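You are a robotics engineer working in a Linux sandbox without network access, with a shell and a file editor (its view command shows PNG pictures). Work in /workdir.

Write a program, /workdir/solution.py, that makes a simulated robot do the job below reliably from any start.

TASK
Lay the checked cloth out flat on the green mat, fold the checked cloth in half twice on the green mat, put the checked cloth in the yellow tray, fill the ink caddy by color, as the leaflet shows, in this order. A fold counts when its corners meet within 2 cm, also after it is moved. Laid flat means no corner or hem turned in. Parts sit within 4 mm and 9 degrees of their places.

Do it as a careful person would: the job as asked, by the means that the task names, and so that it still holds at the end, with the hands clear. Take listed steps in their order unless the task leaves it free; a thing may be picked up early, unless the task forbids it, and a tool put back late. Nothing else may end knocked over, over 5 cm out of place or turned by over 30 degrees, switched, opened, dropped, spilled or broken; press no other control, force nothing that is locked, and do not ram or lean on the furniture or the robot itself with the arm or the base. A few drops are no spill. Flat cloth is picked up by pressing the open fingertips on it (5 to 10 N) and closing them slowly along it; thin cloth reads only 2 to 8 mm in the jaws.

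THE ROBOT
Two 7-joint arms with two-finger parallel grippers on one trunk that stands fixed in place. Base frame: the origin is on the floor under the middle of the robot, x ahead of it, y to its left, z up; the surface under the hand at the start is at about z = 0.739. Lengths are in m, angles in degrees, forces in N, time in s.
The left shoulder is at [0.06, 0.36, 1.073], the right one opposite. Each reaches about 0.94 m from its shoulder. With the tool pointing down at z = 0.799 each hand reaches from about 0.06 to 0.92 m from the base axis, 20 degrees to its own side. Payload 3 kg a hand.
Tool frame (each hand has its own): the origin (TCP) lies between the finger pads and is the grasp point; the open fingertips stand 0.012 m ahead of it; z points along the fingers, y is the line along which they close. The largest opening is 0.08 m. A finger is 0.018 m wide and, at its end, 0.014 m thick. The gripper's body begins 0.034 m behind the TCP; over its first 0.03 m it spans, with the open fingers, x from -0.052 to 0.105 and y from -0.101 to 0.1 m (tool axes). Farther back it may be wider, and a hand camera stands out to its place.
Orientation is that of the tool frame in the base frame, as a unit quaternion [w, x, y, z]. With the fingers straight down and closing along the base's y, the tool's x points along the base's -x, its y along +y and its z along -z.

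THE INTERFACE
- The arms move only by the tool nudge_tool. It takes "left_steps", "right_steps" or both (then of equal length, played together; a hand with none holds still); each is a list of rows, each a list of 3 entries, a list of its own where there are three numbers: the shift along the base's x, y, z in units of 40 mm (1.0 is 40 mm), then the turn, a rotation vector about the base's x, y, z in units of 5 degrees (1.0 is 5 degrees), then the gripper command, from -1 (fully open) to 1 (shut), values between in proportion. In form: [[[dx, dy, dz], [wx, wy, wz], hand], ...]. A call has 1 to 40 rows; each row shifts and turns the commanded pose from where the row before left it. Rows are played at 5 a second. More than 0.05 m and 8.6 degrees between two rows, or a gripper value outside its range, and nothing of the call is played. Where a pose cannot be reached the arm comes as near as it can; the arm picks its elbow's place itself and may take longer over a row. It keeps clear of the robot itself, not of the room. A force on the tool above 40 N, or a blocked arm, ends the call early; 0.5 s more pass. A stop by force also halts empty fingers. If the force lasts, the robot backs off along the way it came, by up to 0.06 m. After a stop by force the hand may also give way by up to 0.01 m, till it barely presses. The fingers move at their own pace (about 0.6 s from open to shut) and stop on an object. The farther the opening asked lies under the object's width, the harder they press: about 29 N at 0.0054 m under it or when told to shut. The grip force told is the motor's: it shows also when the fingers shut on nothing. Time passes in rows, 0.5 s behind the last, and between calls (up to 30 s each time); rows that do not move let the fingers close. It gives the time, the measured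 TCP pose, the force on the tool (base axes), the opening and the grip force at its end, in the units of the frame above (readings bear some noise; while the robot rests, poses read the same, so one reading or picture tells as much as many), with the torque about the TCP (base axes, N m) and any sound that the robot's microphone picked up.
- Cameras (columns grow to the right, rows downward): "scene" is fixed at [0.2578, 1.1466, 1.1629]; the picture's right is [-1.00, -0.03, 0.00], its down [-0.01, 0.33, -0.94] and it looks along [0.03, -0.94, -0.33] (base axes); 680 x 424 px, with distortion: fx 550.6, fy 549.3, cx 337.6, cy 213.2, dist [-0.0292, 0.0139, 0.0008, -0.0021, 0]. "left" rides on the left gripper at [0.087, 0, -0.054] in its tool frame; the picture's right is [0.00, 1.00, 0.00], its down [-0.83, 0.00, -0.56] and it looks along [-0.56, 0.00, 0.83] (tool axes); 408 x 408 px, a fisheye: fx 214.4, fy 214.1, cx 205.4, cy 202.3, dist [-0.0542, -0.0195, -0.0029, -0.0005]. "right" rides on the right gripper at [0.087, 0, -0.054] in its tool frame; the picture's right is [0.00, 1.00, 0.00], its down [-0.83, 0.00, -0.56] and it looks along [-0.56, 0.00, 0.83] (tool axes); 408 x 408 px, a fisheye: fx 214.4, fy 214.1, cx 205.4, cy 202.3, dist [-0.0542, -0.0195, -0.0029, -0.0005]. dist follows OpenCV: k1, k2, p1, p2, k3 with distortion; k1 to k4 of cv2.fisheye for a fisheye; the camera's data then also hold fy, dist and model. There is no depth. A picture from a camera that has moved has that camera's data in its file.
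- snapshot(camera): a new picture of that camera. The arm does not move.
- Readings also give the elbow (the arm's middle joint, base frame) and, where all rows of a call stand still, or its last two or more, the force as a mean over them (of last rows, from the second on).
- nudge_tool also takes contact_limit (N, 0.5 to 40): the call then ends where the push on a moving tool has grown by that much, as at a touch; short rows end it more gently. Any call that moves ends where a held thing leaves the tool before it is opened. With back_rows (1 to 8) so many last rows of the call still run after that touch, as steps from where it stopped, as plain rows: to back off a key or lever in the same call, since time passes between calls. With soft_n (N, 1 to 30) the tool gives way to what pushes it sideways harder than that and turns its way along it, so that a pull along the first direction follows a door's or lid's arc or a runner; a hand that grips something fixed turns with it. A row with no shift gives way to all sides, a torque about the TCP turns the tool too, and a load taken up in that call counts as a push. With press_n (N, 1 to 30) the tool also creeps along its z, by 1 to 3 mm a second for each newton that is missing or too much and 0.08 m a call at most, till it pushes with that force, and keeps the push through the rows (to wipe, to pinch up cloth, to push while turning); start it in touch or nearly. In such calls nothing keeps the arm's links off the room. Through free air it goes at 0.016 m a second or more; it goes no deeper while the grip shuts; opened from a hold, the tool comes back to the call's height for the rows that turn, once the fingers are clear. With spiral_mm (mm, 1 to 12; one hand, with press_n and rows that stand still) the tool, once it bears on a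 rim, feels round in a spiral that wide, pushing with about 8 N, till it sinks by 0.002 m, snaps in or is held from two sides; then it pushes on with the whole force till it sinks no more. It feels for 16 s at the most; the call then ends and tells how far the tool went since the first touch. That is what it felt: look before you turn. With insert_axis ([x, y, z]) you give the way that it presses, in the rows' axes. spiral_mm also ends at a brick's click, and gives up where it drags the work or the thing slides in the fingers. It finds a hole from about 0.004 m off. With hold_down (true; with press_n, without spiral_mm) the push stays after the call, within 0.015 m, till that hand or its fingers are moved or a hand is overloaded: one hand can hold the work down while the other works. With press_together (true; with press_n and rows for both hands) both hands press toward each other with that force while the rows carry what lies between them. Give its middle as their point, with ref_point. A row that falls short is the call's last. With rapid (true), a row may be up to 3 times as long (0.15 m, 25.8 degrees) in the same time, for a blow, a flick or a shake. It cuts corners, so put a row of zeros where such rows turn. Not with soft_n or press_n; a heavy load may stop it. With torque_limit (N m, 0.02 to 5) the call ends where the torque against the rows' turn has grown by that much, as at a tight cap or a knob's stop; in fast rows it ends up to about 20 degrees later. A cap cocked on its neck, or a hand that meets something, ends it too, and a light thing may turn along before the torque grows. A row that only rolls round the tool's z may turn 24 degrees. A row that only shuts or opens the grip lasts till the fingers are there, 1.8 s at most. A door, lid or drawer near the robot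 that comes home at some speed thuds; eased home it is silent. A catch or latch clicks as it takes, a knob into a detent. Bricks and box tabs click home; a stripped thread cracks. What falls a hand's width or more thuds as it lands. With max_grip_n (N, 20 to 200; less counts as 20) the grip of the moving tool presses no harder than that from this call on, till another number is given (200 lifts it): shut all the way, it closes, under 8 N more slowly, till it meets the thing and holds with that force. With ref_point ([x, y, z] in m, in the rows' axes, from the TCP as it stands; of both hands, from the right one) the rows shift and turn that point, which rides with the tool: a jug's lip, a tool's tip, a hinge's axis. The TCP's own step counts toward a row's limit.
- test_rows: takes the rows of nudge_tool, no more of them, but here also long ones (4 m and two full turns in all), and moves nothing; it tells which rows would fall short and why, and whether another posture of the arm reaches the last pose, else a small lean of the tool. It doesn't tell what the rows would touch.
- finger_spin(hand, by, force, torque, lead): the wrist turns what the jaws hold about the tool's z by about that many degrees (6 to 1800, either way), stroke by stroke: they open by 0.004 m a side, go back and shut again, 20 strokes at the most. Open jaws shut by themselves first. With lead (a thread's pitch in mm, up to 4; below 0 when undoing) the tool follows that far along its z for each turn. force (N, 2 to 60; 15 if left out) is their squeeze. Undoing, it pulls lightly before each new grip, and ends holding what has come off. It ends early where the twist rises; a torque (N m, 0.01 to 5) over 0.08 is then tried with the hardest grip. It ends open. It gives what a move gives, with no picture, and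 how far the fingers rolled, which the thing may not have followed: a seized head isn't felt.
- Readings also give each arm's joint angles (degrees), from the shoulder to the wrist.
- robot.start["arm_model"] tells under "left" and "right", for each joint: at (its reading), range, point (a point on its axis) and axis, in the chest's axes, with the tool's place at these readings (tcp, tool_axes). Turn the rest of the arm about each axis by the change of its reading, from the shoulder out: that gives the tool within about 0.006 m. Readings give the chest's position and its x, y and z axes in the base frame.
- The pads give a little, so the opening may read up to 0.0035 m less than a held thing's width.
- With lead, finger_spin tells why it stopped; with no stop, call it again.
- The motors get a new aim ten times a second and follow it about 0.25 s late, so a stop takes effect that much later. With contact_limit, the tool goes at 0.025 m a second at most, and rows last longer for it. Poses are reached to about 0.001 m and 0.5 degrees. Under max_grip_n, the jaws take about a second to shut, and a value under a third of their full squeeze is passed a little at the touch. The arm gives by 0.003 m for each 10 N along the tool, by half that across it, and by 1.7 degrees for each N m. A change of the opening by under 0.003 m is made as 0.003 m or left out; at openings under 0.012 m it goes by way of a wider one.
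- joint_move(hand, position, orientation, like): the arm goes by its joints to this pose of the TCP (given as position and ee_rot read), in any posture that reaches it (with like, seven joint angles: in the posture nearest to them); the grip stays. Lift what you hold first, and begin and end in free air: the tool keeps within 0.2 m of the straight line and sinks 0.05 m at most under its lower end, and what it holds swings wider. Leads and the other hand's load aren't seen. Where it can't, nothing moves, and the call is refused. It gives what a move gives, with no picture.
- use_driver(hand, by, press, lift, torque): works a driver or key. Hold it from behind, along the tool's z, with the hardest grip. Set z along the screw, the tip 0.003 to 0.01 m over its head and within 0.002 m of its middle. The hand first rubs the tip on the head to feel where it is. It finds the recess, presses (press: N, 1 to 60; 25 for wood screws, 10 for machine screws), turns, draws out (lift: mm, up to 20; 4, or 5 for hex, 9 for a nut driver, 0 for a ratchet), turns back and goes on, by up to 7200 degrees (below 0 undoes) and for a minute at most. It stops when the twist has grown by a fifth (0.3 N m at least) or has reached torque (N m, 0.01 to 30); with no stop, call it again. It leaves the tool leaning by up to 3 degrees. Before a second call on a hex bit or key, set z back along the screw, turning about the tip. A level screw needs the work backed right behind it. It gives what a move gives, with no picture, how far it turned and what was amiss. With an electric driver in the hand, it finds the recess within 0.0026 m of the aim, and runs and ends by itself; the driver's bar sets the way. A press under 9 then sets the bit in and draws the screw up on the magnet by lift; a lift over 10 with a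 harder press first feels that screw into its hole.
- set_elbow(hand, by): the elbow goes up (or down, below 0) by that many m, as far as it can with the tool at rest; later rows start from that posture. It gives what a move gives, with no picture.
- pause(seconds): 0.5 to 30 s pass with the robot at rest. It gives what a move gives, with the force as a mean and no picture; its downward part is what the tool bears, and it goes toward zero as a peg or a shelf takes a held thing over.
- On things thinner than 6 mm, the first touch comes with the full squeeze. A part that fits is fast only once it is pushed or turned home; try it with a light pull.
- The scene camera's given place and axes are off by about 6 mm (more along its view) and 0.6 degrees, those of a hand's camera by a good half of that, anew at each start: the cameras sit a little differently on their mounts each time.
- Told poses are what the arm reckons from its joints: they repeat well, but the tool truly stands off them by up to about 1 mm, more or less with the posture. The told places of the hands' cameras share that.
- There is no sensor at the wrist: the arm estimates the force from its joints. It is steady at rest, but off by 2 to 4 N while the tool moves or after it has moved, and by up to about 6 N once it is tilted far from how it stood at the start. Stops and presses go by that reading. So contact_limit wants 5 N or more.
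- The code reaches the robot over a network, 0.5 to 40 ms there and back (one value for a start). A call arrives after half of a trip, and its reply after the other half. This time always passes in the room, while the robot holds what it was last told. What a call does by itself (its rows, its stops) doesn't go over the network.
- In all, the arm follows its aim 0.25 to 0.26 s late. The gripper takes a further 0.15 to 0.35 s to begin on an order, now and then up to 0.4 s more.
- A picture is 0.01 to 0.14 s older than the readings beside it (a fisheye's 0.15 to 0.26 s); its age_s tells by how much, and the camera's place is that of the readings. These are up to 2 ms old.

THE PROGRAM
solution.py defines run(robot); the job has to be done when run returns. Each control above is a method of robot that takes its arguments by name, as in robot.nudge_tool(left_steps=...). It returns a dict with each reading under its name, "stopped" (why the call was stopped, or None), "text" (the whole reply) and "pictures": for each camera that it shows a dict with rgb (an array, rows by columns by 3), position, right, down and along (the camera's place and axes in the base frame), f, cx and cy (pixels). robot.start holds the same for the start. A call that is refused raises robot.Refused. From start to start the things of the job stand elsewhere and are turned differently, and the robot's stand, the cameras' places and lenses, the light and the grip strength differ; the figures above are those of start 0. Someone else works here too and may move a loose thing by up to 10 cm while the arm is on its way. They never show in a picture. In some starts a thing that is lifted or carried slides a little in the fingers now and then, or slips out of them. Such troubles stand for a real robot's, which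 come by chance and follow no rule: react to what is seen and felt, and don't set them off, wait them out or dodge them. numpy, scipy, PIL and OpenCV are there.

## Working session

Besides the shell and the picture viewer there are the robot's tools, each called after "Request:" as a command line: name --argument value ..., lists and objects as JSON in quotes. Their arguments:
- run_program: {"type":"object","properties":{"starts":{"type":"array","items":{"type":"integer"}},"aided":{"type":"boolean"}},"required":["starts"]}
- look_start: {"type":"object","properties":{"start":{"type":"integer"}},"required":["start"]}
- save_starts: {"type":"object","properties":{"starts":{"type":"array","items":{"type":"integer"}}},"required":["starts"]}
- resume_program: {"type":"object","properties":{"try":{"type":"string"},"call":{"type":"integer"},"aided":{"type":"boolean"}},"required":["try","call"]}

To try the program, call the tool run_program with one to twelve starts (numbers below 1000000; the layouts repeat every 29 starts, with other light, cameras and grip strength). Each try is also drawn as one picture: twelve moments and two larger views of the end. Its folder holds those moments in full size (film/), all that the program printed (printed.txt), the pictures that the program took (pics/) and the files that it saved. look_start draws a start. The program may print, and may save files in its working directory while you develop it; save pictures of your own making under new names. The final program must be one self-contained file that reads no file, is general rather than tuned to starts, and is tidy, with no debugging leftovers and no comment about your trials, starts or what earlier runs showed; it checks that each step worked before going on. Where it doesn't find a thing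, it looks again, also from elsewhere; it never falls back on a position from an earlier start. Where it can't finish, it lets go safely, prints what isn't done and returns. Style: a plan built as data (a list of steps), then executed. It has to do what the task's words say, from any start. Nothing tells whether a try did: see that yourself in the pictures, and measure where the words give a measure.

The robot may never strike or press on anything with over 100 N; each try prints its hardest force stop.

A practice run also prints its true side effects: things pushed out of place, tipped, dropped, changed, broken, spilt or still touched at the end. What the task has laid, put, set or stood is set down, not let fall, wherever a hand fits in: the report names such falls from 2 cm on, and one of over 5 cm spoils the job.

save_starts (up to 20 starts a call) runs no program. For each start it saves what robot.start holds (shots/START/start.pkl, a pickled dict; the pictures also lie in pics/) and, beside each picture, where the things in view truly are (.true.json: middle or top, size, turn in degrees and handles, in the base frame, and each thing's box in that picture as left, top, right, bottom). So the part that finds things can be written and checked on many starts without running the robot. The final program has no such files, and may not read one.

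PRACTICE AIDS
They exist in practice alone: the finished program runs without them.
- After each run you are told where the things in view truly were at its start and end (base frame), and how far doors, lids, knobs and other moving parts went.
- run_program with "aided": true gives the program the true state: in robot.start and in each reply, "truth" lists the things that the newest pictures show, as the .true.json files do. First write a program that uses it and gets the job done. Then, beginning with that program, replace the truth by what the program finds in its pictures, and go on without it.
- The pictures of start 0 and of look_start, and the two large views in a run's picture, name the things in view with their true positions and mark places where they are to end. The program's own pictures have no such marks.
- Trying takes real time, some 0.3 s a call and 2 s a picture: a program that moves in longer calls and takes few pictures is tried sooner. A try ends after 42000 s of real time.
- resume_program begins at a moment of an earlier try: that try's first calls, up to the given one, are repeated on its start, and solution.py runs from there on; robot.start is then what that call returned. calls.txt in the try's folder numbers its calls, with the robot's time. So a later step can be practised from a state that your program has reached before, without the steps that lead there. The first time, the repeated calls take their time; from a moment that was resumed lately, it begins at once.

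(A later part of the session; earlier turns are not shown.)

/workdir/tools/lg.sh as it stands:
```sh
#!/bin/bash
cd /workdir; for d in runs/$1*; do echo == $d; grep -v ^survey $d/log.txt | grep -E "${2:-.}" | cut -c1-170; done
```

Request:
run_program --starts '[0,25,21,5]' --aided true

```text
start 0: the program ran to its end; ended at 450 s after 296 calls; force stops 0; side effects: none; picture: runs/063_start0/film.png
truly, at the start (base frame, m): checked cloth middle [0.328, 0.424, 0.734], its own corners [[0.221, 0.569, 0.667], [0.217, 0.268, 0.691], [0.48, 0.283, 0.742], [0.459, 0.585, 0.74]], 89% lying open; green mat top [0.433, 0.11, 0.741], turned -91.0 degrees; yellow tray top [0.581, 0.479, 0.743], turned -79.0 degrees; pink ink cube middle [0.265, -0.217, 0.75], turned -97.0 degrees; pink dauber middle [0.362, -0.264, 0.765], turned -29.0 degrees; pink ink refill middle [0.402, -0.15, 0.769], turned -87.0 degrees; yellow ink cube middle [0.3, -0.275, 0.75], turned 171.0 degrees; yellow dauber middle [0.316, -0.115, 0.765], turned -15.0 degrees; yellow ink refill middle [0.414, -0.245, 0.769], turned -78.0 degrees; blue ink cube middle [0.259, -0.155, 0.75], turned 32.0 degrees; blue dauber middle [0.318, -0.182, 0.765], turned -92.0 degrees; blue ink refill middle [0.356, -0.317, 0.769], turned -41.0 degrees; ink caddy leaflet middle [0.772, -0.036, 0.872], turned -104.0 degrees; oak ink caddy middle [0.526, -0.216, 0.75], turned -91.0 degrees; yellow tray middle [0.581, 0.479, 0.753], turned -79.0 degrees
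truly, at the end (base frame, m): checked cloth middle [0.328, 0.424, 0.734], its own corners [[0.221, 0.569, 0.667], [0.217, 0.268, 0.691], [0.48, 0.283, 0.742], [0.459, 0.585, 0.74]], 89% lying open; green mat top [0.433, 0.11, 0.741], turned -91.0 degrees; yellow tray top [0.581, 0.479, 0.743], turned -79.0 degrees; pink ink cube middle [0.49, -0.158, 0.763], turned -2.0 degrees; pink dauber middle [0.544, -0.159, 0.778], turned 15.0 degrees; pink ink refill middle [0.595, -0.161, 0.782], turned -43.0 degrees; yellow ink cube middle [0.489, -0.212, 0.763], turned -2.0 degrees; yellow dauber middle [0.543, -0.212, 0.778], turned -15.0 degrees; yellow ink refill middle [0.592, -0.214, 0.782], turned -114.0 degrees; blue ink cube middle [0.486, -0.264, 0.763], turned 178.0 degrees; blue dauber middle [0.54, -0.267, 0.778], turned -49.0 degrees; blue ink refill middle [0.59, -0.269, 0.782], turned -157.0 degrees; folded blue baby t-shirt middle [0.438, 0.704, 0.768]; folded blue baby t-shirt middle [0.432, 0.698, 0.749]; yellow tray middle [0.581, 0.479, 0.753], turned -79.0 degrees; oak ink caddy middle [0.539, -0.213, 0.75], turned -92.0 degrees

start 25: the program ran to its end; ended at 4736 s after 3093 calls; force stops 0; side effects: none; picture: runs/063_start25/film.png
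truly, at the start (base frame, m): checked cloth middle [0.455, 0.471, 0.741], its own corners [[0.359, 0.631, 0.682], [0.341, 0.33, 0.685], [0.593, 0.323, 0.746], [0.602, 0.613, 0.754]], 81% lying open; green mat top [0.544, 0.116, 0.745], turned -93.0 degrees; yellow tray top [0.68, 0.477, 0.747], turned -96.0 degrees; pink ink cube middle [0.466, -0.245, 0.754], turned 39.0 degrees; pink dauber middle [0.475, -0.304, 0.769], turned 162.0 degrees; pink ink refill middle [0.508, -0.152, 0.773], turned -44.0 degrees; yellow ink cube middle [0.407, -0.191, 0.754], turned -12.0 degrees; yellow dauber middle [0.457, -0.104, 0.769], turned -129.0 degrees; yellow ink refill middle [0.461, -0.165, 0.773], turned -160.0 degrees; blue ink cube middle [0.38, -0.128, 0.754], turned 27.0 degrees; blue dauber middle [0.381, -0.25, 0.769], turned 158.0 degrees; blue ink refill middle [0.578, -0.114, 0.767], turned -75.0 degrees; oak ink caddy middle [0.621, -0.214, 0.754], turned -93.0 degrees; ink caddy leaflet middle [0.833, -0.09, 0.876], turned -97.0 degrees; yellow tray middle [0.68, 0.477, 0.757], turned -96.0 degrees
truly, at the end (base frame, m): checked cloth middle [0.455, 0.471, 0.741], its own corners [[0.359, 0.631, 0.682], [0.341, 0.33, 0.685], [0.593, 0.323, 0.746], [0.602, 0.613, 0.754]], 81% lying open; green mat top [0.544, 0.116, 0.745], turned -93.0 degrees; yellow tray top [0.68, 0.477, 0.747], turned -96.0 degrees; pink ink cube middle [0.591, 0.065, 0.756], turned -21.0 degrees; pink dauber middle [0.475, -0.304, 0.769], turned 162.0 degrees; pink ink refill middle [0.679, -0.163, 0.786], turned -59.0 degrees; yellow ink cube middle [0.407, -0.191, 0.754], turned -12.0 degrees; yellow dauber middle [0.426, 0.014, 0.771], turned -60.0 degrees; yellow ink refill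 middle [0.676, -0.217, 0.786], turned 69.0 degrees; blue ink cube middle [0.38, -0.128, 0.754], turned 27.0 degrees; blue dauber middle [0.381, -0.25, 0.769], turned 158.0 degrees; blue ink refill middle [0.578, -0.114, 0.767], turned -76.0 degrees; oak ink caddy middle [0.621, -0.214, 0.754], turned -94.0 degrees; ink caddy leaflet middle [0.833, -0.09, 0.876], turned -97.0 degrees; blue album page middle [0.64, -0.611, 0.749], turned -94.0 degrees; folded blue baby t-shirt middle [0.575, 0.71, 0.772]

start 21: the program ran to its end; ended at 312 s after 202 calls; force stops 0; side effects: none; picture: runs/063_start21/film.png
truly, at the start (base frame, m): checked cloth middle [0.543, 0.29, 0.733], its own corners [[0.421, 0.447, 0.688], [0.453, 0.148, 0.663], [0.688, 0.141, 0.741], [0.682, 0.444, 0.739]], 86% lying open; green mat top [0.689, -0.038, 0.74], turned -84.0 degrees; yellow tray top [0.803, 0.347, 0.742], turned -79.0 degrees; pink ink cube middle [0.617, -0.372, 0.749], turned 69.0 degrees; pink dauber middle [0.617, -0.454, 0.764], turned -104.0 degrees; pink ink refill middle [0.689, -0.276, 0.768], turned 115.0 degrees; yellow ink cube middle [0.558, -0.44, 0.749], turned 121.0 degrees; yellow dauber middle [0.616, -0.315, 0.764], turned -88.0 degrees; yellow ink refill middle [0.688, -0.375, 0.768], turned -133.0 degrees; blue ink cube middle [0.547, -0.345, 0.749], turned 36.0 degrees; blue dauber middle [0.618, -0.265, 0.764], turned 33.0 degrees; blue ink refill middle [0.699, -0.437, 0.768], turned -38.0 degrees; oak ink caddy middle [0.817, -0.351, 0.749], turned -84.0 degrees
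truly, at the end (base frame, m): checked cloth middle [0.543, 0.29, 0.733], its own corners [[0.421, 0.447, 0.688], [0.453, 0.148, 0.663], [0.688, 0.141, 0.741], [0.682, 0.444, 0.739]], 86% lying open; green mat top [0.689, -0.038, 0.74], turned -84.0 degrees; yellow tray top [0.803, 0.347, 0.742], turned -79.0 degrees; pink ink cube middle [0.762, -0.301, 0.762], turned 95.0 degrees; pink dauber middle [0.815, -0.296, 0.777], turned -104.0 degrees; pink ink refill middle [0.866, -0.292, 0.781], turned -168.0 degrees; yellow ink cube middle [0.767, -0.355, 0.762], turned 96.0 degrees; yellow dauber middle [0.822, -0.35, 0.777], turned -134.0 degrees; yellow ink refill middle [0.87, -0.346, 0.781], turned 92.0 degrees; blue ink cube middle [0.772, -0.409, 0.762], turned 5.0 degrees; blue dauber middle [0.827, -0.403, 0.777], turned -13.0 degrees; blue ink refill middle [0.874, -0.399, 0.781], turned -124.0 degrees; oak ink caddy middle [0.817, -0.35, 0.749], turned -85.0 degrees; ink caddy leaflet middle [1.047, -0.172, 0.871], turned -97.0 degrees; folded blue baby t-shirt middle [0.625, 0.554, 0.767]; folded blue baby t-shirt middle [0.62, 0.547, 0.748]

start 5: the program ran to its end; ended at 441 s after 319 calls; force stops 0; side effects: none; picture: runs/063_start5/film.png
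truly, at the start (base frame, m): checked cloth middle [0.365, 0.325, 0.732], its own corners [[0.281, 0.491, 0.668], [0.256, 0.192, 0.665], [0.488, 0.16, 0.743], [0.519, 0.461, 0.741]], 83% lying open; green mat top [0.449, -0.013, 0.742], turned -96.0 degrees; yellow tray top [0.659, 0.288, 0.744], turned -105.0 degrees; pink ink cube middle [0.335, -0.282, 0.75], turned 35.0 degrees; pink dauber middle [0.379, -0.371, 0.766], turned 0.0 degrees; pink ink refill middle [0.405, -0.255, 0.77], turned 51.0 degrees; yellow ink cube middle [0.23, -0.397, 0.75], turned 109.0 degrees; yellow dauber middle [0.276, -0.313, 0.766], turned -92.0 degrees; yellow ink refill middle [0.304, -0.402, 0.77], turned 77.0 degrees; blue ink cube middle [0.276, -0.242, 0.75], turned -88.0 degrees; blue dauber middle [0.33, -0.348, 0.766], turned 88.0 degrees; blue ink refill middle [0.223, -0.264, 0.77], turned -114.0 degrees; ink caddy leaflet middle [0.771, -0.235, 0.873], turned -90.0 degrees; oak ink caddy middle [0.512, -0.346, 0.751], turned -96.0 degrees; yellow tray middle [0.659, 0.288, 0.754], turned -105.0 degrees
truly, at the end (base frame, m): checked cloth middle [0.365, 0.325, 0.732], its own corners [[0.281, 0.491, 0.668], [0.256, 0.192, 0.665], [0.488, 0.16, 0.743], [0.519, 0.461, 0.741]], 83% lying open; green mat top [0.449, -0.013, 0.742], turned -96.0 degrees; yellow tray top [0.659, 0.288, 0.744], turned -105.0 degrees; pink ink cube middle [0.335, -0.282, 0.75], turned 35.0 degrees; pink dauber middle [0.379, -0.371, 0.766], turned 0.0 degrees; pink ink refill middle [0.572, -0.299, 0.783], turned 51.0 degrees; yellow ink cube middle [0.23, -0.397, 0.75], turned 109.0 degrees; yellow dauber middle [0.337, 0.079, 0.768], turned -149.0 degrees; yellow ink refill middle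 [0.565, -0.351, 0.783], turned 113.0 degrees; blue ink cube middle [0.467, -0.032, 0.752], turned 159.0 degrees; blue dauber middle [0.33, -0.348, 0.766], turned 88.0 degrees; blue ink refill middle [0.223, -0.264, 0.77], turned -114.0 degrees; folded blue baby t-shirt middle [0.505, 0.579, 0.769]; folded blue baby t-shirt middle [0.499, 0.573, 0.749]; oak ink caddy middle [0.512, -0.346, 0.751], turned -96.0 degrees; yellow tray middle [0.659, 0.288, 0.754], turned -105.0 degrees
```

```bash
cd /workdir && tools/lg.sh 063_start25; tools/lg.sh 063 'TROUBLE|False|FILLED|!!|set down|mount'
```

```text
== runs/063_start25
43 c29 caddy [100,-325] 0.50
mount [1.  3.  2.  1.2 1.1 6.6]
77 c49 #19 parts [1,0,-1] [1,0,-1] [1,-1,0] tilt 59/61 [-1,0,-1] [0,0,-1] [-1,0,-1] [0,0,-1] [0,0,-1] [0,0,-1]
90 c51 #20 pink refill True [1,1,-1] 0.74 0.62 yaw 11 lean -7
    seated pink refill True [2,1] 0.52 cad 0.67
108 c64 #23 yellow refill True [2,1,-1] 0.61 0.70 yaw 41 lean -0
   !! 116.4 travel.move.glide stopped in row 10 (right hand): the held thing left the tool; the commanded pose is now the measured one
TROUBLE the yellow refill is not in the fingers
121 c74 caddy [98,-326] 0.58
148 c93 #33 parts [2,0,1] tilt 86/69 [1,-1,0] tilt 59/61 [-1,0,-1] [1,0,-1] [0,0,-1] [0,0,-1] [0,0,-1] [0,1,-1]
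156 c95 #34 yellow refill True [-7,5,7] tilt 72/69 0.26 0.51 yaw -28 lean 21
    set down
176 c107 caddy [99,-326] 0.60
181 c113 #38 parts [0,3,-1] [1,0,0] tilt 59/60 [-1,0,-1] [0,1,-1] [-2,0,-1] [0,0,-1] [-1,0,-1] [0,0,-1]
193 c115 #39 yellow refill True [1,0,-1] 0.75 0.67 yaw -4 lean 0
    seated yellow refill True [2,0] 0.61 cad 0.69
212 c129 #42 yellow dauber True [-1,1,-1] 0.70 0.71 yaw -4 lean 0
    set down
228 c139 caddy [99,-326] 0.60
234 c145 #46 parts [0,0,1] tilt 57/60 [-1,0,-1] [1,3,-1] [-1,0,-1] [-1,0,-1] [0,0,-1] [0,1,-1]
246 c147 #47 pink cube True [1,0,-1] 0.82 0.72 yaw 39 lean -7
    set down
265 c159 caddy [98,-325] 0.59
291 c177 #57 parts [1,-1,0] tilt 59/60 [-1,0,-1] [0,2,-1] [-1,0,-1] [1,0,-1] [0,0,-1] [1,1,-1]
295 c179 #58 pink cube True [3,-2,-1] 0.87 0.83 yaw -21 lean -0
    set down
311 c190 caddy [98,-326] 0.59
338 c208 #68 parts [0,-1,1] tilt 55/60 [-1,0,-1] [2,1,-1] [0,0,-1] [0,1,-1] [1,0,-1] [1,0,-1]
342 c210 #69 pink cube True [1,0,-1] 0.88 0.83 yaw -21 lean -0
    set down
357 c220 caddy [98,-326] 0.59
385 c238 #79 parts [0,-1,1] tilt 57/60 [-1,0,-1] [1,2,-1] [-1,0,-1] [0,1,-1] [0,0,-1] [0,0,-1]
389 c240 #80 pink cube True [2,0,-1] 0.88 0.83 yaw -21 lean -0
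    set down
404 c250 caddy [99,-326] 0.60
431 c268 #90 parts [0,-1,0] tilt 59/60 [-1,0,-1] [1,2,-1] [-1,0,-1] [1,1,-1] [0,0,-1] [0,0,-1]
435 c270 #91 pink cube True [1,-2,-1] 0.89 0.83 yaw -21 lean 0
    set down
451 c281 caddy [98,-325] 0.60
478 c299 #101 parts [1,-1,1] tilt 57/60 [-1,-1,-1] [0,3,-1] [0,0,-1] [1,0,-1] [1,0,-1] [1,0,-1]
482 c301 #102 pink cube True [2,0,-1] 0.88 0.83 yaw -21 lean -0
    set down
498 c312 caddy [98,-326] 0.59
525 c330 #112 parts [1,-1,1] tilt 57/60 [-1,-1,-1] [1,2,-1] [0,0,-1] [1,1,-1] [0,-1,-1] [0,0,-1]
529 c332 #113 pink cube True [3,1,-1] 0.89 0.82 yaw -19 lean 0
    set down
545 c343 caddy [98,-325] 0.60
573 c361 #123 parts [1,-1,0] tilt 59/60 [-1,0,-1] [1,2,-1] [-1,0,-1] [1,1,-1] [0,0,-1] [0,1,-1]
577 c363 #124 pink cube True [1,0,-1] 0.88 0.82 yaw -21 lean -0
    set down
593 c374 caddy [98,-325] 0.60
619 c392 #134 parts [1,0,1] tilt 57/60 [-1,0,-1] [1,3,-1] [0,0,-1] [1,1,-1] [0,0,-1] [0,1,-1]
622 c394 #135 pink cube True [1,0,-1] 0.88 0.83 yaw -21 lean -0
    set down
638 c404 caddy [99,-326] 0.60
666 c422 #145 parts [1,-1,0] tilt 59/60 [-1,0,-1] [1,2,-1] [-1,0,-1] [1,0,-1] [0,0,-1] [1,1,-1]
670 c424 #146 pink cube True [2,1,-1] 0.88 0.83 yaw -21 lean 0
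    set down
685 c434 caddy [98,-326] 0.61
712 c452 #156 parts [2,-1,0] tilt 59/60 [-1,0,-1] [1,2,-1] [0,0,-1] [1,1,-1] [0,0,-1] [0,0,-1]
716 c454 #157 pink cube True [1,-1,-1] 0.87 0.82 yaw -21 lean -0
    set down
731 c464 caddy [99,-325] 0.61
758 c482 #167 parts [0,-2,1] tilt 57/60 [-1,-1,-1] [0,2,-1] [-1,0,-1] [1,1,-1] [0,-1,-1] [1,0,-1]
762 c484 #168 pink cube True [1,1,-1] 0.88 0.82 yaw -21 lean -0
    set down
778 c495 caddy [98,-326] 0.60
806 c513 #178 parts [1,0,0] tilt 59/60 [-1,0,-1] [1,3,-1] [0,1,-1] [1,2,-1] [0,0,-1] [1,1,-1]
809 c515 #179 pink cube True [2,1,-1] 0.88 0.83 yaw -21 lean -0
    set down
825 c526 caddy [99,-326] 0.59
853 c544 #189 parts [1,0,0] tilt 59/60 [-1,-1,-1] [-1,2,-1] [-1,0,-1] [0,2,-1] [0,0,-1] [0,1,-1]
858 c546 #190 pink cube True [1,-1,-1] 0.87 0.84 yaw -21 lean -0
    set down
873 c556 caddy [99,-325] 0.60
901 c574 #200 parts [1,-1,1] tilt 57/60 [-1,-1,-1] [0,2,-1] [-1,0,-1] [1,0,-1] [0,-1,-1] [1,0,-1]
905 c576 #201 pink cube True [1,0,-1] 0.88 0.82 yaw -21 lean -0
    set down
920 c586 caddy [98,-325] 0.60
947 c604 #211 parts [1,-1,1] tilt 57/60 [-1,-1,-1] [0,2,-1] [-1,0,-1] [0,2,-1] [0,0,-1] [0,0,-1]
951 c606 #212 pink cube True [0,0,-1] 0.87 0.84 yaw -19 lean -0
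    set down
966 c616 caddy [99,-327] 0.61
994 c634 #222 parts [1,0,0] tilt 59/60 [-1,0,-1] [0,2,-1] [-1,1,-1] [0,1,-1] [-1,0,-1] [1,0,-1]
998 c636 #223 pink cube True [1,0,-1] 0.87 0.84 yaw -19 lean -0
    set down
1014 c647 caddy [98,-326] 0.61
1040 c665 #233 parts [1,-1,1] tilt 57/60 [-1,0,-1] [1,1,-1] [0,-1,-1] [1,0,-1] [1,0,-1] [1,0,-1]
1044 c667 #234 pink cube True [2,-1,-1] 0.88 0.82 yaw -21 lean -0
    set down
1059 c677 caddy [98,-325] 0.60
1086 c695 #244 parts [1,-1,1] tilt 57/60 [-1,0,-1] [0,2,-1] [-1,0,-1] [-1,1,-1] [0,0,-1] [0,1,-1]
1090 c697 #245 pink cube True [1,-1,-1] 0.87 0.83 yaw -21 lean -0
    set down
1105 c707 caddy [98,-326] 0.60
1133 c725 #255 parts [1,0,0] tilt 59/60 [-1,0,-1] [0,2,-1] [-2,0,-1] [1,1,-1] [-1,0,-1] [0,1,-1]
1137 c727 #256 pink cube True [2,1,-1] 0.88 0.84 yaw -19 lean 0
    set down
1152 c738 caddy [98,-325] 0.60
1180 c756 #266 parts [1,0,0] tilt 59/60 [-2,-1,-1] [0,3,-1] [-1,-1,-1] [0,1,-1] [-1,0,-1] [0,0,-1]
1184 c758 #267 pink cube True [2,-1,-1] 0.88 0.82 yaw -21 lean 0
    set down
1200 c769 caddy [98,-325] 0.60
1229 c787 #277 parts [1,-1,1] tilt 57/60 [0,0,-1] [1,3,-1] [0,0,-1] [0,1,-1] [0,1,-1] [1,1,-1]
1233 c789 #278 pink cube True [2,0,-1] 0.87 0.83 yaw -19 lean -0
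    set down
1249 c800 caddy [98,-326] 0.60
1278 c818 #288 parts [1,-1,0] tilt 59/60 [-1,0,-1] [0,2,-1] [-1,0,-1] [1,0,-1] [0,0,-1] [0,1,-1]
1282 c820 #289 pink cube True [2,0,-1] 0.88 0.82 yaw -19 lean -0
    set down
1297 c830 caddy [98,-325] 0.60
1325 c848 #299 parts [0,0,1] tilt 57/60 [-1,0,-1] [-1,3,-1] [-1,1,-1] [1,2,-1] [-1,0,-1] [0,0,-1]
1329 c850 #300 pink cube True [2,0,-1] 0.87 0.84 yaw -21 lean -0
    set down
1344 c860 caddy [98,-325] 0.59
1373 c878 #310 parts [0,-1,1] tilt 57/60 [-1,0,-1] [1,2,-1] [0,1,-1] [1,1,-1] [0,0,-1] [0,1,-1]
1378 c880 caddy [99,-326] 0.60
    seated pink refill True [1,2] 0.45 cad 0.60
    seated yellow refill True [1,1] 0.54 cad 0.60
    seated blue refill False [-5,2] 0.17 cad 0.60
    seated pink dauber False [-1,2] 0.18 cad 0.60
    seated yellow dauber False [0,1] 0.22 cad 0.60
    seated blue dauber False [0,0] 0.31 cad 0.60
    seated pink cube False [-3,0] 0.35 cad 0.60
    seated yellow cube True [-2,1] 0.44 cad 0.60
    seated blue cube True [-2,2] 0.49 cad 0.60
1386 c888 caddy [98,-324] 0.61
1414 c906 #323 parts [0,-1,1] tilt 57/60 [-1,1,-1] [1,2,-1] [-1,0,-1] [0,1,-1]
1418 c908 #324 pink cube True [1,0,-1] 0.89 0.83 yaw -21 lean -0
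    set down
1432 c918 caddy [98,-325] 0.59
1460 c936 #334 parts [1,0,1] tilt 57/60 [-1,0,-1] [1,2,-1] [-1,0,-1] [1,2,-1]
1464 c938 #335 pink cube True [2,0,-1] 0.88 0.83 yaw -21 lean -0
    set down
1478 c948 caddy [99,-326] 0.58
1506 c966 #345 parts [1,-1,1] tilt 57/60 [-1,0,-1] [2,3,-1] [0,1,-1] [1,0,-1]
1510 c968 #346 pink cube True [1,1,-1] 0.88 0.83 yaw -23 lean -0
    set down
1526 c978 caddy [98,-327] 0.58
1552 c996 #356 parts [1,0,0] tilt 59/60 [-1,0,-1] [-1,3,-1] [-1,0,-1] [1,-1,-1]
1557 c998 #357 pink cube True [2,0,-1] 0.88 0.83 yaw -23 lean 0
    set down
1573 c1009 caddy [98,-324] 0.57
1600 c1027 #367 parts [2,-1,0] tilt 59/60 [-1,-1,-1] [1,3,-1] [0,0,-1] [1,1,-1]
1604 c1029 #368 pink cube True [2,-1,-1] 0.87 0.83 yaw -21 lean -0
    set down
1619 c1039 caddy [99,-326] 0.58
1647 c1057 #378 parts [1,0,0] tilt 59/60 [0,-1,-1] [1,2,-1] [0,-1,-1] [1,1,-1]
1651 c1059 #379 pink cube True [2,1,-1] 0.88 0.82 yaw -23 lean -0
    set down
1666 c1069 caddy [98,-326] 0.58
1694 c1087 #389 parts [1,-1,0] tilt 59/60 [-1,0,-1] [1,1,-1] [0,0,-1] [0,0,-1]
1698 c1089 #390 pink cube True [1,-1,-1] 0.88 0.82 yaw -21 lean -0
    set down
1714 c1099 caddy [98,-326] 0.58
1741 c1117 #400 parts [1,-1,0] tilt 59/60 [-1,0,-1] [1,2,-1] [-1,0,-1] [1,0,-1]
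1745 c1119 #401 pink cube True [2,0,-1] 0.88 0.83 yaw -21 lean -0
    set down
1760 c1129 caddy [98,-327] 0.57
1787 c1147 #411 parts [1,-1,1] tilt 57/60 [-1,-1,-1] [1,3,-1] [-1,0,-1] [0,1,-1]
1791 c1149 #412 pink cube True [2,0,-1] 0.87 0.83 yaw -21 lean -0
    set down
1807 c1160 caddy [98,-325] 0.58
1835 c1178 #422 parts [1,0,0] tilt 59/60 [-1,0,-1] [0,4,-1] [-1,0,-1] [1,1,-1]
1839 c1180 #423 pink cube True [2,-1,-1] 0.88 0.83 yaw -21 lean 0
    set down
1853 c1190 caddy [99,-327] 0.59
1881 c1208 #433 parts [1,-1,0] tilt 59/60 [-1,-1,-1] [1,1,-1] [-1,-1,-1] [0,0,-1]
1885 c1210 #434 pink cube True [1,0,-1] 0.87 0.83 yaw -21 lean -0
    set down
1901 c1221 caddy [98,-326] 0.56
1929 c1239 #444 parts [2,0,0] tilt 59/60 [-1,0,-1] [0,3,-1] [-1,0,-1] [0,2,-1]
1933 c1241 #445 pink cube True [1,0,-1] 0.87 0.82 yaw -19 lean 0
    set down
1948 c1251 caddy [98,-326] 0.59
1975 c1269 #455 parts [0,-1,1] tilt 57/60 [-1,0,-1] [0,2,-1] [0,0,-1] [0,0,-1]
1979 c1271 #456 pink cube True [1,0,-1] 0.87 0.83 yaw -23 lean -0
    set down
1995 c1282 caddy [98,-326] 0.57
2021 c1300 #466 parts [1,0,0] tilt 59/60 [-1,0,-1] [0,3,-1] [-1,0,-1] [0,0,-1]
2025 c1302 #467 pink cube True [1,-1,-1] 0.88 0.83 yaw -19 lean 0
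    set down
2040 c1312 caddy [98,-326] 0.58
2067 c1330 #477 parts [1,0,0] tilt 59/60 [-1,0,-1] [0,2,-1] [-1,1,-1] [1,1,-1]
2071 c1332 #478 pink cube True [1,1,-1] 0.88 0.83 yaw -23 lean 0
    set down
2086 c1342 caddy [98,-326] 0.57
2112 c1360 #488 parts [0,-1,1] tilt 57/60 [-1,0,-1] [0,2,-1] [0,-1,-1] [0,0,-1]
2115 c1362 #489 pink cube True [1,0,-1] 0.88 0.83 yaw -21 lean 0
    set down
2130 c1372 caddy [98,-326] 0.58
2158 c1390 #499 parts [1,0,1] tilt 57/60 [-1,0,-1] [0,4,-1] [-1,-1,-1] [1,2,-1]
2162 c1392 #500 pink cube True [2,0,-1] 0.88 0.84 yaw -19 lean -0
    set down
2177 c1402 caddy [98,-326] 0.58
2203 c1420 #510 parts [1,-1,0] tilt 59/60 [-1,-1,-1] [0,2,-1] [-1,0,-1] [0,1,-1]
2207 c1422 #511 pink cube True [0,-1,-1] 0.89 0.84 yaw -23 lean -0
    set down
2222 c1432 caddy [98,-327] 0.58
2248 c1450 #521 parts [1,0,0] tilt 59/60 [-1,0,-1] [1,3,-1] [-1,0,-1] [0,0,-1]
2252 c1452 #522 pink cube True [1,0,-1] 0.87 0.83 yaw -19 lean -0
    set down
2267 c1462 caddy [98,-325] 0.59
2292 c1480 #532 parts [1,0,0] tilt 59/60 [-1,0,-1] [0,3,-1] [-1,0,-1] [-1,1,-1]
2296 c1482 #533 pink cube True [2,0,-1] 0.88 0.83 yaw -19 lean -0
    set down
2312 c1493 caddy [99,-326] 0.58
2337 c1511 #543 parts [1,0,0] tilt 59/60 [-1,0,-1] [1,2,-1] [0,0,-1] [0,0,-1]
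2341 c1513 #544 pink cube True [2,0,-1] 0.88 0.82 yaw -23 lean -0
    set down
2356 c1523 caddy [99,-325] 0.56
2382 c1541 #554 parts [1,-1,1] tilt 57/60 [-1,0,-1] [0,3,-1] [-1,-1,-1] [0,1,-1]
2385 c1543 #555 pink cube True [1,0,-1] 0.88 0.83 yaw -21 lean -0
    set down
2401 c1554 caddy [98,-326] 0.58
2427 c1572 #565 parts [0,0,0] tilt 59/60 [-1,-1,-1] [1,3,-1] [-1,1,-1] [0,2,-1]
2430 c1574 #566 pink cube True [2,-1,-1] 0.87 0.82 yaw -21 lean -0
    set down
2446 c1584 caddy [99,-326] 0.57
2472 c1602 #576 parts [1,0,0] tilt 59/60 [-1,0,-1] [0,4,-1] [-1,0,-1] [0,1,-1]
2476 c1604 #577 pink cube True [1,0,-1] 0.87 0.82 yaw -21 lean -0
    set down
2491 c1614 caddy [98,-325] 0.56
2515 c1632 #587 parts [1,-1,0] tilt 59/60 [-1,0,-1] [1,3,-1] [-1,0,-1] [0,2,-1]
2518 c1634 #588 pink cube True [2,1,-1] 0.85 0.83 yaw -21 lean -0
    set down
2534 c1645 caddy [99,-326] 0.59
2558 c1663 #598 parts [1,-1,1] tilt 57/60 [-1,-1,-1] [1,3,-1] [0,0,-1] [1,1,-1]
2562 c1665 #599 pink cube True [0,0,-1] 0.88 0.83 yaw -21 lean -0
    set down
2577 c1675 caddy [99,-326] 0.59
2603 c1693 #609 parts [1,-1,0] tilt 59/60 [0,0,-1] [1,2,-1] [0,1,-1] [0,2,-1]
2607 c1695 #610 pink cube True [2,0,-1] 0.87 0.83 yaw -21 lean 0
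    set down
2622 c1705 caddy [98,-325] 0.57
2647 c1723 #620 parts [0,-1,1] tilt 57/60 [-1,0,-1] [0,2,-1] [-1,0,-1] [0,1,-1]
2651 c1725 caddy [99,-326] 0.58
    seated pink refill True [1,1] 0.49 cad 0.58
    seated yellow refill True [0,1] 0.50 cad 0.58
    seated blue refill False [-3,2] 0.17 cad 0.58
    seated pink dauber False [-1,2] 0.18 cad 0.58
    seated yellow dauber False [1,1] 0.21 cad 0.58
    seated blue dauber False [0,0] 0.29 cad 0.58
    seated pink cube False [-3,0] 0.36 cad 0.58
    seated yellow cube True [-2,1] 0.46 cad 0.58
    seated blue cube True [-2,2] 0.47 cad 0.58
2659 c1733 caddy [98,-325] 0.57
2684 c1751 #633 parts [1,-1,1] tilt 57/60 [-1,-1,-1] [1,2,-1] [-1,0,-1] [1,2,-1]
2687 c1753 #634 pink cube True [1,0,-1] 0.86 0.84 yaw -21 lean -0
    set down
2703 c1764 caddy [98,-325] 0.58
2728 c1782 #644 parts [1,-1,1] tilt 57/60 [-1,0,-1] [1,1,-1] [-1,-1,-1] [1,1,-1]
2732 c1784 #645 pink cube True [1,2,-1] 0.88 0.83 yaw -21 lean -0
    set down
2746 c1794 caddy [98,-325] 0.58
2773 c1812 #655 parts [0,-1,1] tilt 57/60 [-1,-1,-1] [-1,2,-1] [-1,-1,-1] [1,1,-1]
2777 c1814 #656 pink cube True [1,0,-1] 0.86 0.83 yaw -21 lean 0
    set down
2792 c1824 caddy [99,-326] 0.58
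2819 c1842 #666 parts [1,-1,1] tilt 57/60 [0,-1,-1] [1,1,-1] [-1,-1,-1] [1,2,-1]
2823 c1844 #667 pink cube True [2,0,-1] 0.88 0.82 yaw -21 lean -0
    set down
2839 c1855 caddy [98,-327] 0.57
2865 c1873 #677 parts [1,-1,1] tilt 57/60 [-1,0,-1] [1,1,-1] [0,0,-1] [1,1,-1]
2869 c1875 #678 pink cube True [1,0,-1] 0.88 0.83 yaw -21 lean 0
    set down
2882 c1885 caddy [99,-326] 0.57
2908 c1903 #688 parts [1,-1,1] tilt 57/60 [-1,-1,-1] [1,3,-1] [-1,-1,-1] [1,1,-1]
2912 c1905 #689 pink cube True [1,0,-1] 0.86 0.82 yaw -22 lean -0
   !! 2921.7 set_down.touch_down.glide stopped in row 7 (right hand): the held thing left the tool; the commanded pose is now the measured one
    set down
2927 c1915 caddy [98,-326] 0.58
2952 c1933 #699 parts [0,-1,1] tilt 57/60 [-1,0,-1] [1,3,-1] [-1,0,-1] [1,2,-1]
2955 c1935 #700 pink cube True [1,0,-1] 0.86 0.83 yaw -15 lean 0
    set down
2971 c1945 caddy [98,-326] 0.58
2998 c1963 #710 parts [1,0,0] tilt 59/60 [-1,0,-1] [0,2,-1] [-1,1,-1] [0,2,-1]
3002 c1965 #711 pink cube True [2,0,-1] 0.88 0.83 yaw -19 lean -0
    set down
3017 c1975 caddy [98,-326] 0.58
3044 c1993 #721 parts [1,0,0] tilt 59/60 [0,0,-1] [2,2,-1] [0,0,-1] [1,1,-1]
3048 c1995 #722 pink cube True [2,0,-1] 0.89 0.82 yaw -23 lean -0
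    set down
3064 c2005 caddy [99,-324] 0.57
3091 c2023 #732 parts [1,0,1] tilt 57/60 [-1,0,-1] [1,3,-1] [-1,-1,-1] [1,2,-1]
3095 c2025 #733 pink cube True [1,0,-1] 0.87 0.84 yaw -19 lean -0
    set down
3110 c2035 caddy [98,-326] 0.57
3137 c2053 #743 parts [1,0,1] tilt 57/60 [-1,0,-1] [1,3,-1] [-1,0,-1] [1,0,-1]
3141 c2055 #744 pink cube True [1,0,-1] 0.88 0.83 yaw -21 lean -0
    set down
3156 c2065 caddy [98,-326] 0.57
3182 c2083 #754 parts [1,-1,1] tilt 57/60 [0,-1,-1] [2,1,-1] [0,-1,-1] [1,1,-1]
3186 c2085 #755 pink cube True [1,-1,-1] 0.87 0.82 yaw -23 lean -0
    set down
3201 c2095 caddy [99,-326] 0.58
3226 c2113 #765 parts [1,-1,0] tilt 59/60 [-1,-1,-1] [1,2,-1] [0,0,-1] [1,1,-1]
3230 c2115 #766 pink cube True [1,0,-1] 0.88 0.83 yaw -21 lean -0
    set down
3245 c2125 caddy [98,-326] 0.57
3270 c2143 #776 parts [0,-2,1] tilt 57/60 [-1,-1,-1] [0,2,-1] [-1,-1,-1] [1,1,-1]
< truncated lines 303-310 >
...[1,2,-1] [0,0,-1] [1,1,-1]
3367 c2207 #799 pink cube True [1,0,-1] 0.88 0.83 yaw -21 lean 0
    set down
3382 c2217 caddy [98,-326] 0.56
3410 c2235 #809 parts [1,-1,1] tilt 57/60 [-1,0,-1] [1,2,-1] [0,-1,-1] [0,0,-1]
3414 c2237 #810 pink cube True [1,-1,-1] 0.89 0.83 yaw -23 lean -0
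    set down
3430 c2248 caddy [98,-325] 0.58
3457 c2266 #820 parts [1,-1,1] tilt 57/60 [-1,0,-1] [0,1,-1] [-1,0,-1] [1,1,-1]
3461 c2268 #821 pink cube True [1,0,-1] 0.88 0.82 yaw -21 lean 0
    set down
3477 c2279 caddy [99,-326] 0.58
3502 c2297 #831 parts [1,-1,1] tilt 57/60 [0,0,-1] [1,3,-1] [0,1,-1] [0,1,-1]
3506 c2299 #832 pink cube True [1,0,-1] 0.87 0.83 yaw -21 lean -0
    set down
3522 c2309 caddy [98,-327] 0.57
3548 c2327 #842 parts [0,-1,1] tilt 57/60 [-1,0,-1] [1,2,-1] [0,0,-1] [-1,1,-1]
3552 c2329 #843 pink cube True [0,-1,-1] 0.86 0.83 yaw -21 lean 0
    set down
3567 c2339 caddy [98,-324] 0.57
3593 c2357 #853 parts [1,0,0] tilt 59/60 [-1,0,-1] [0,4,-1] [-1,0,-1] [1,1,-1]
3597 c2359 #854 pink cube True [1,-1,-1] 0.86 0.83 yaw -21 lean -0
    set down
3612 c2370 caddy [98,-326] 0.56
3638 c2388 #864 parts [1,-1,1] tilt 57/60 [-1,0,-1] [1,2,-1] [0,0,-1] [0,1,-1]
3642 c2390 #865 pink cube True [0,0,-1] 0.88 0.83 yaw -21 lean -0
    set down
3657 c2401 caddy [98,-325] 0.58
3683 c2419 #875 parts [1,0,0] tilt 59/60 [-1,-1,-1] [0,3,-1] [-1,0,-1] [0,1,-1]
3686 c2421 #876 pink cube True [1,0,-1] 0.89 0.83 yaw -21 lean -0
    set down
3701 c2431 caddy [99,-327] 0.59
3727 c2449 #886 parts [1,0,0] tilt 59/60 [-1,-1,-1] [1,3,-1] [-1,0,-1] [1,2,-1]
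3731 c2451 #887 pink cube True [2,-1,-1] 0.87 0.82 yaw -19 lean -0
    set down
3746 c2461 caddy [98,-325] 0.57
3772 c2479 #897 parts [1,-1,1] tilt 57/60 [-1,0,-1] [1,2,-1] [0,0,-1] [1,0,-1]
3775 c2481 #898 pink cube True [0,-1,-1] 0.88 0.83 yaw -23 lean 0
    set down
3791 c2492 caddy [98,-326] 0.58
3818 c2510 #908 parts [0,0,1] tilt 57/60 [-1,0,-1] [0,4,-1] [-1,0,-1] [0,1,-1]
3822 c2512 #909 pink cube True [2,0,-1] 0.89 0.82 yaw -19 lean -0
    set down
3837 c2522 caddy [98,-325] 0.57
3862 c2540 #919 parts [1,0,1] tilt 57/60 [-1,0,-1] [1,3,-1] [0,0,-1] [1,1,-1]
3865 c2542 #920 pink cube True [1,0,-1] 0.87 0.83 yaw -21 lean 0
    set down
3880 c2552 caddy [98,-326] 0.57
3905 c2570 #930 parts [1,0,0] tilt 59/60 [-1,0,-1] [1,4,-1] [0,0,-1] [0,1,-1]
3909 c2572 caddy [98,-326] 0.58
    seated pink refill True [1,2] 0.44 cad 0.58
    seated yellow refill True [2,1] 0.54 cad 0.58
    seated blue refill False [-5,2] 0.16 cad 0.58
    seated pink dauber False [0,2] 0.18 cad 0.58
    seated yellow dauber False [1,1] 0.24 cad 0.58
    seated blue dauber False [1,0] 0.31 cad 0.58
    seated pink cube True [-2,0] 0.36 cad 0.58
    seated yellow cube True [-2,-1] 0.42 cad 0.58
    seated blue cube True [-2,1] 0.49 cad 0.58
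3918 c2580 caddy [99,-325] 0.57
3923 c2586 #937 parts [1,-1,0] tilt 59/60 [-1,0,-1] [1,3,-1] [-1,0,-1]
3931 c2588 #938 yellow dauber True [1,1,-1] 0.84 0.66 yaw -4 lean -0
    set down
3947 c2599 caddy [99,-326] 0.57
3952 c2605 #942 parts [1,0,0] tilt 59/60 [-1,0,-1] [0,2,-1] [-1,0,-1]
3961 c2607 #943 yellow dauber True [0,0,-1] 0.83 0.65 yaw -4 lean 0
    set down
3975 c2617 caddy [99,-325] 0.57
3981 c2623 #947 parts [1,-1,0] tilt 59/60 [-1,0,-1] [0,2,-1] [-1,0,-1]
3990 c2625 #948 yellow dauber True [1,0,-1] 0.83 0.65 yaw -4 lean -0
    set down
4005 c2636 caddy [99,-325] 0.57
4010 c2642 #952 parts [1,0,0] tilt 59/60 [-1,0,-1] [0,3,-1] [0,0,-1]
4019 c2644 #953 yellow dauber True [2,0,-1] 0.88 0.64 yaw -4 lean -0
    set down
4034 c2654 caddy [98,-326] 0.57
4040 c2660 #957 parts [2,-1,0] tilt 59/60 [-1,-1,-1] [1,2,-1] [0,-1,-1]
4049 c2662 #958 yellow dauber True [1,2,-1] 0.84 0.64 yaw -4 lean -0
    set down
4064 c2673 caddy [99,-325] 0.58
4069 c2679 #962 parts [2,-1,0] tilt 59/60 [-1,0,-1] [1,1,-1] [-1,0,-1]
4079 c2681 #963 yellow dauber True [3,-1,-1] 0.84 0.62 yaw -4 lean -0
    set down
4094 c2692 caddy [99,-325] 0.57
4100 c2698 #967 parts [1,0,0] tilt 59/60 [-1,0,-1] [-1,2,-1] [-2,0,-1]
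4109 c2700 #968 yellow dauber True [1,-1,-1] 0.86 0.64 yaw -4 lean -0
    set down
4124 c2710 caddy [99,-325] 0.57
4129 c2716 #972 parts [1,-1,0] tilt 59/60 [-1,0,-1] [0,2,-1] [-1,-1,-1]
4138 c2718 #973 yellow dauber True [2,0,-1] 0.83 0.62 yaw -4 lean 0
    set down
4154 c2729 caddy [98,-325] 0.57
4159 c2735 #977 parts [1,-1,0] tilt 59/60 [-1,0,-1] [1,1,-1] [0,0,-1]
4168 c2737 #978 yellow dauber True [1,0,-1] 0.80 0.65 yaw -4 lean -0
    set down
4183 c2747 caddy [99,-325] 0.58
4188 c2753 #982 parts [1,0,0] tilt 59/60 [-1,0,-1] [0,1,-1] [-1,0,-1]
4197 c2755 #983 yellow dauber True [1,0,-1] 0.81 0.64 yaw -4 lean -0
    set down
4212 c2765 caddy [99,-325] 0.58
4217 c2771 #987 parts [0,0,0] tilt 59/60 [-1,0,-1] [0,2,-1] [-1,0,-1]
4226 c2773 #988 yellow dauber True [1,0,-1] 0.85 0.67 yaw -4 lean -0
    set down
4241 c2783 caddy [98,-325] 0.58
4247 c2789 #992 parts [0,-1,1] tilt 57/60 [-1,0,-1] [0,3,-1] [-1,-1,-1]
4256 c2791 #993 yellow dauber True [1,1,-1] 0.81 0.66 yaw -4 lean -0
    set down
4271 c2802 caddy [98,-325] 0.58
4276 c2808 #997 parts [1,-1,0] tilt 59/60 [-1,0,-1] [-1,1,-1] [-1,0,-1]
4285 c2810 #998 yellow dauber True [1,0,-1] 0.84 0.67 yaw -4 lean -0
    set down
4301 c2821 caddy [99,-325] 0.56
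4306 c2827 #1002 parts [1,-1,0] tilt 59/60 [0,-1,-1] [1,2,-1] [0,-1,-1]
4315 c2829 #1003 yellow dauber True [0,1,-1] 0.84 0.64 yaw -4 lean 0
    set down
4330 c2839 caddy [99,-326] 0.57
4335 c2845 #1007 parts [1,-1,0] tilt 59/60 [-1,0,-1] [0,2,-1] [-1,0,-1]
4344 c2847 #1008 yellow dauber True [1,0,-1] 0.84 0.65 yaw -4 lean -0
    set down
4360 c2858 caddy [99,-324] 0.58
4366 c2864 #1012 parts [1,-1,0] tilt 59/60 [-1,0,-1] [0,2,-1] [-1,0,-1]
4375 c2866 #1013 yellow dauber True [1,0,-1] 0.82 0.63 yaw -4 lean -0
    set down
4390 c2876 caddy [99,-325] 0.58
4395 c2882 #1017 parts [1,0,0] tilt 59/60 [-1,0,-1] [1,2,-1] [0,0,-1]
4404 c2884 #1018 yellow dauber True [1,0,-1] 0.81 0.62 yaw -4 lean 0
    set down
4420 c2895 caddy [98,-326] 0.58
4426 c2901 #1022 parts [1,-1,0] tilt 59/60 [-1,0,-1] [0,2,-1] [0,1,-1]
4434 c2903 #1023 yellow dauber True [0,0,-1] 0.85 0.64 yaw -4 lean -0
    set down
4449 c2913 caddy [99,-327] 0.58
4454 c2919 #1027 parts [0,-1,0] tilt 59/60 [-1,0,-1] [1,2,-1] [0,1,-1]
4464 c2921 #1028 yellow dauber True [1,1,-1] 0.83 0.64 yaw -4 lean 0
    set down
4479 c2932 caddy [100,-325] 0.57
4484 c2938 #1032 parts [1,-1,0] tilt 59/60 [0,-1,-1] [0,1,-1] [-1,0,-1]
4494 c2940 #1033 yellow dauber True [0,1,-1] 0.81 0.66 yaw -4 lean -0
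    set down
4508 c2950 caddy [99,-325] 0.58
4513 c2956 #1037 parts [2,-1,-1] tilt 61/60 [0,0,-1] [0,2,-1] [0,0,-1]
4523 c2958 #1038 yellow dauber True [2,0,-1] 0.80 0.65 yaw -4 lean 0
    set down
4538 c2968 caddy [98,-325] 0.59
4543 c2974 #1042 parts [1,-2,1] tilt 57/60 [-1,0,-1] [1,-1,-1] [0,0,-1]
4553 c2976 #1043 yellow dauber True [2,1,-1] 0.80 0.65 yaw -4 lean 0
    set down
4568 c2987 caddy [99,-326] 0.57
4574 c2993 #1047 parts [1,-1,0] tilt 59/60 [-1,1,-1] [1,1,-1] [-1,0,-1]
4583 c2995 #1048 yellow dauber True [1,2,-1] 0.79 0.65 yaw -4 lean -0
    set down
4597 c3005 caddy [99,-325] 0.57
4603 c3011 #1052 parts [0,-1,0] tilt 59/60 [-1,1,-1] [0,2,-1] [-1,0,-1]
4612 c3013 #1053 yellow dauber True [1,1,-1] 0.80 0.67 yaw -4 lean 0
    set down
4628 c3024 caddy [100,-326] 0.59
4633 c3030 #1057 parts [1,-1,0] tilt 59/60 [-1,0,-1] [0,2,-1] [-1,0,-1]
4642 c3032 #1058 yellow dauber True [1,1,-1] 0.82 0.67 yaw -4 lean 0
    set down
4657 c3042 caddy [98,-325] 0.58
4662 c3048 #1062 parts [1,0,0] tilt 59/60 [-1,-1,-1] [0,2,-1] [-2,-1,-1]
4672 c3050 #1063 yellow dauber True [1,0,-1] 0.86 0.63 yaw -4 lean -0
    set down
4687 c3060 caddy [98,-326] 0.57
4693 c3066 #1067 parts [1,0,0] tilt 59/60 [0,0,-1] [0,3,-1] [0,1,-1]
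4702 c3068 #1068 yellow dauber True [0,0,-1] 0.83 0.63 yaw -4 lean -0
    set down
4717 c3079 caddy [98,-325] 0.57
4723 c3085 #1072 parts [2,-1,0] tilt 59/60 [-1,0,-1] [2,2,-1] [0,-1,-1]
4731 c3087 caddy [99,-325] 0.57
    seated pink refill True [1,1] 0.47 cad 0.57
    seated yellow refill True [1,0] 0.55 cad 0.57
    seated blue refill False [-1,0] 0.18 cad 0.57
    seated pink dauber False [-1,0] 0.18 cad 0.57
    seated yellow dauber False [1,0] 0.24 cad 0.57
    seated blue dauber False [1,-1] 0.31 cad 0.57
    seated pink cube False [-2,-1] 0.36 cad 0.57
    seated yellow cube True [-2,-1] 0.43 cad 0.57
    seated blue cube True [-2,1] 0.48 cad 0.57
== runs/063_start0
mount [-1.9  3.2 -0.9 -2.8 -3.8 -1.8]
   !! 206.7 fill.move.insert the right tool went since the first touch: [-0.0034, -0.002, -0.0089] | stopped in row 3 (right hand): it sank
   !! 299.1 fill.move.insert the right tool went since the first touch: [0.0141, 0.0039, -0.0004]
    seated yellow cube False [8,0] 0.70 cad 0.21
   !! 336.9 travel.move.glide right hand out of reach, approached as far as the arm can: row 4 (row 4: joint 1 at its end (1 is at the shoul
   !! 337.6 travel.move.glide right hand out of reach, approached as far as the arm can: row 1 (row 1: joint 1 at its end (1 is at the shoul
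   !! 338.3 travel.move.glide right hand out of reach, approached as far as the arm can: row 1 (row 1: joint 1 at its end (1 is at the shoul
TROUBLE a hand cannot reach its goal
   !! 364.5 travel.move.glide right hand out of reach, approached as far as the arm can: row 4 (row 4: joint 1 at its end (1 is at the shoul
   !! 365.3 travel.move.glide right hand out of reach, approached as far as the arm can: row 1 (row 1: joint 1 at its end (1 is at the shoul
   !! 366.0 travel.move.glide right hand out of reach, approached as far as the arm can: row 1 (row 1: joint 1 at its end (1 is at the shoul
TROUBLE a hand cannot reach its goal
   !! 393.0 travel.move.glide right hand out of reach, approached as far as the arm can: row 4 (row 4: joint 1 at its end (1 is at the shoul
   !! 393.8 travel.move.glide right hand out of reach, approached as far as the arm can: row 1 (row 1: joint 1 at its end (1 is at the shoul
   !! 394.5 travel.move.glide right hand out of reach, approached as far as the arm can: row 1 (row 1: joint 1 at its end (1 is at the shoul
TROUBLE a hand cannot reach its goal
   !! 420.8 travel.move.glide right hand out of reach, approached as far as the arm can: row 4 (row 4: joint 1 at its end (1 is at the shoul
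   !! 421.5 travel.move.glide right hand out of reach, approached as far as the arm can: row 1 (row 1: joint 1 at its end (1 is at the shoul
   !! 422.2 travel.move.glide right hand out of reach, approached as far as the arm can: row 1 (row 1: joint 1 at its end (1 is at the shoul
TROUBLE a hand cannot reach its goal
   !! 448.9 travel.move.glide right hand out of reach, approached as far as the arm can: row 4 (row 4: joint 1 at its end (1 is at the shoul
   !! 449.6 travel.move.glide right hand out of reach, approached as far as the arm can: row 1 (row 1: joint 1 at its end (1 is at the shoul
   !! 450.4 travel.move.glide right hand out of reach, approached as far as the arm can: row 1 (row 1: joint 1 at its end (1 is at the shoul
TROUBLE a hand cannot reach its goal
== runs/063_start21
mount [ 3.7 -2.1  2.8 -3.2 -1.3 -5.1]
   !! 91.8 travel.move.glide stopped in row 4 (right hand): the held thing left the tool; the commanded pose is now the measured one
TROUBLE the pink refill is not in the fingers
   !! 216.4 fill.move.insert the right tool went since the first touch: [-0.0003, 0.0028, -0.0089] | stopped in row 3 (right hand): it sank
   !! 280.6 fill.move.insert the right tool went since the first touch: [-0.002, -0.0003, -0.0089] | stopped in row 3 (right hand): it sank
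FILLED 312
== runs/063_start25
mount [1.  3.  2.  1.2 1.1 6.6]
   !! 116.4 travel.move.glide stopped in row 10 (right hand): the held thing left the tool; the commanded pose is now the measured one
TROUBLE the yellow refill is not in the fingers
    set down
    set down
    set down
    set down
    set down
    set down
    set down
    set down
    set down
    set down
    set down
    set down
    set down
    set down
    set down
    set down
    set down
    set down
    set down
    set down
    set down
    set down
    set down
    set down
    set down
    set down
    seated blue refill False [-5,2] 0.17 cad 0.60
    seated pink dauber False [-1,2] 0.18 cad 0.60
    seated yellow dauber False [0,1] 0.22 cad 0.60
    seated blue dauber False [0,0] 0.31 cad 0.60
    seated pink cube False [-3,0] 0.35 cad 0.60
    set down
    set down
    set down
    set down
    set down
    set down
    set down
    set down
    set down
    set down
    set down
    set down
    set down
    set down
    set down
    set down
    set down
    set down
    set down
    set down
    set down
    set down
    set down
    set down
    set down
    set down
    set down
    seated blue refill False [-3,2] 0.17 cad 0.58
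    seated pink dauber False [-1,2] 0.18 cad 0.58
    seated yellow dauber False [1,1] 0.21 cad 0.58
    seated blue dauber False [0,0] 0.29 cad 0.58
    seated pink cube False [-3,0] 0.36 cad 0.58
    set down
    set down
    set down
    set down
    set down
   !! 2921.7 set_down.touch_down.glide stopped in row 7 (right hand): the held thing left the tool; the commanded pose is now the measured one
    set down
    set down
    set down
    set down
    set down
    set down
    set down
    set down
    set down
    set down
    set down
    set down
    set down
    set down
    set down
    set down
    set down
    set down
    set down
    set down
    set down
    set down
    seated blue refill False [-5,2] 0.16 cad 0.58
    seated pink dauber False [0,2] 0.18 cad 0.58
    seated yellow dauber False [1,1] 0.24 cad 0.58
    seated blue dauber False [1,0] 0.31 cad 0.58
    set down
    set down
    set down
    set down
    set down
    set down
    set down
    set down
    set down
    set down
    set down
    set down
    set down
    set down
    set down
    set down
    set down
    set down
    set down
    set down
    set down
    set down
    set down
    set down
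    set down
    set down
    set down
    seated blue refill False [-1,0] 0.18 cad 0.57
    seated pink dauber False [-1,0] 0.18 cad 0.57
    seated yellow dauber False [1,0] 0.24 cad 0.57
    seated blue dauber False [1,-1] 0.31 cad 0.57
    seated pink cube False [-2,-1] 0.36 cad 0.57
== runs/063_start5
mount [-0.6 -0.2  0.3 -1.3 -1.5  1.6]
    set down
    set down
    set down
264 c181 #64 blue refill False [0,1,-1] -0.09 0.57 yaw 24 lean -40
TROUBLE the blue refill is no longer where it was
309 c216 #80 blue refill False [-1,1,-1] -0.06 0.59 yaw 24 lean -40
TROUBLE the blue refill is no longer where it was
354 c251 #96 blue refill False [-1,1,-1] -0.04 0.60 yaw 24 lean -40
TROUBLE the blue refill is no longer where it was
398 c285 #112 blue refill False [0,1,-1] -0.04 0.57 yaw 24 lean -40
TROUBLE the blue refill is no longer where it was
441 c319 #128 blue refill False [0,0,-1] -0.07 0.59 yaw 24 lean -40
TROUBLE the blue refill is no longer where it was
```

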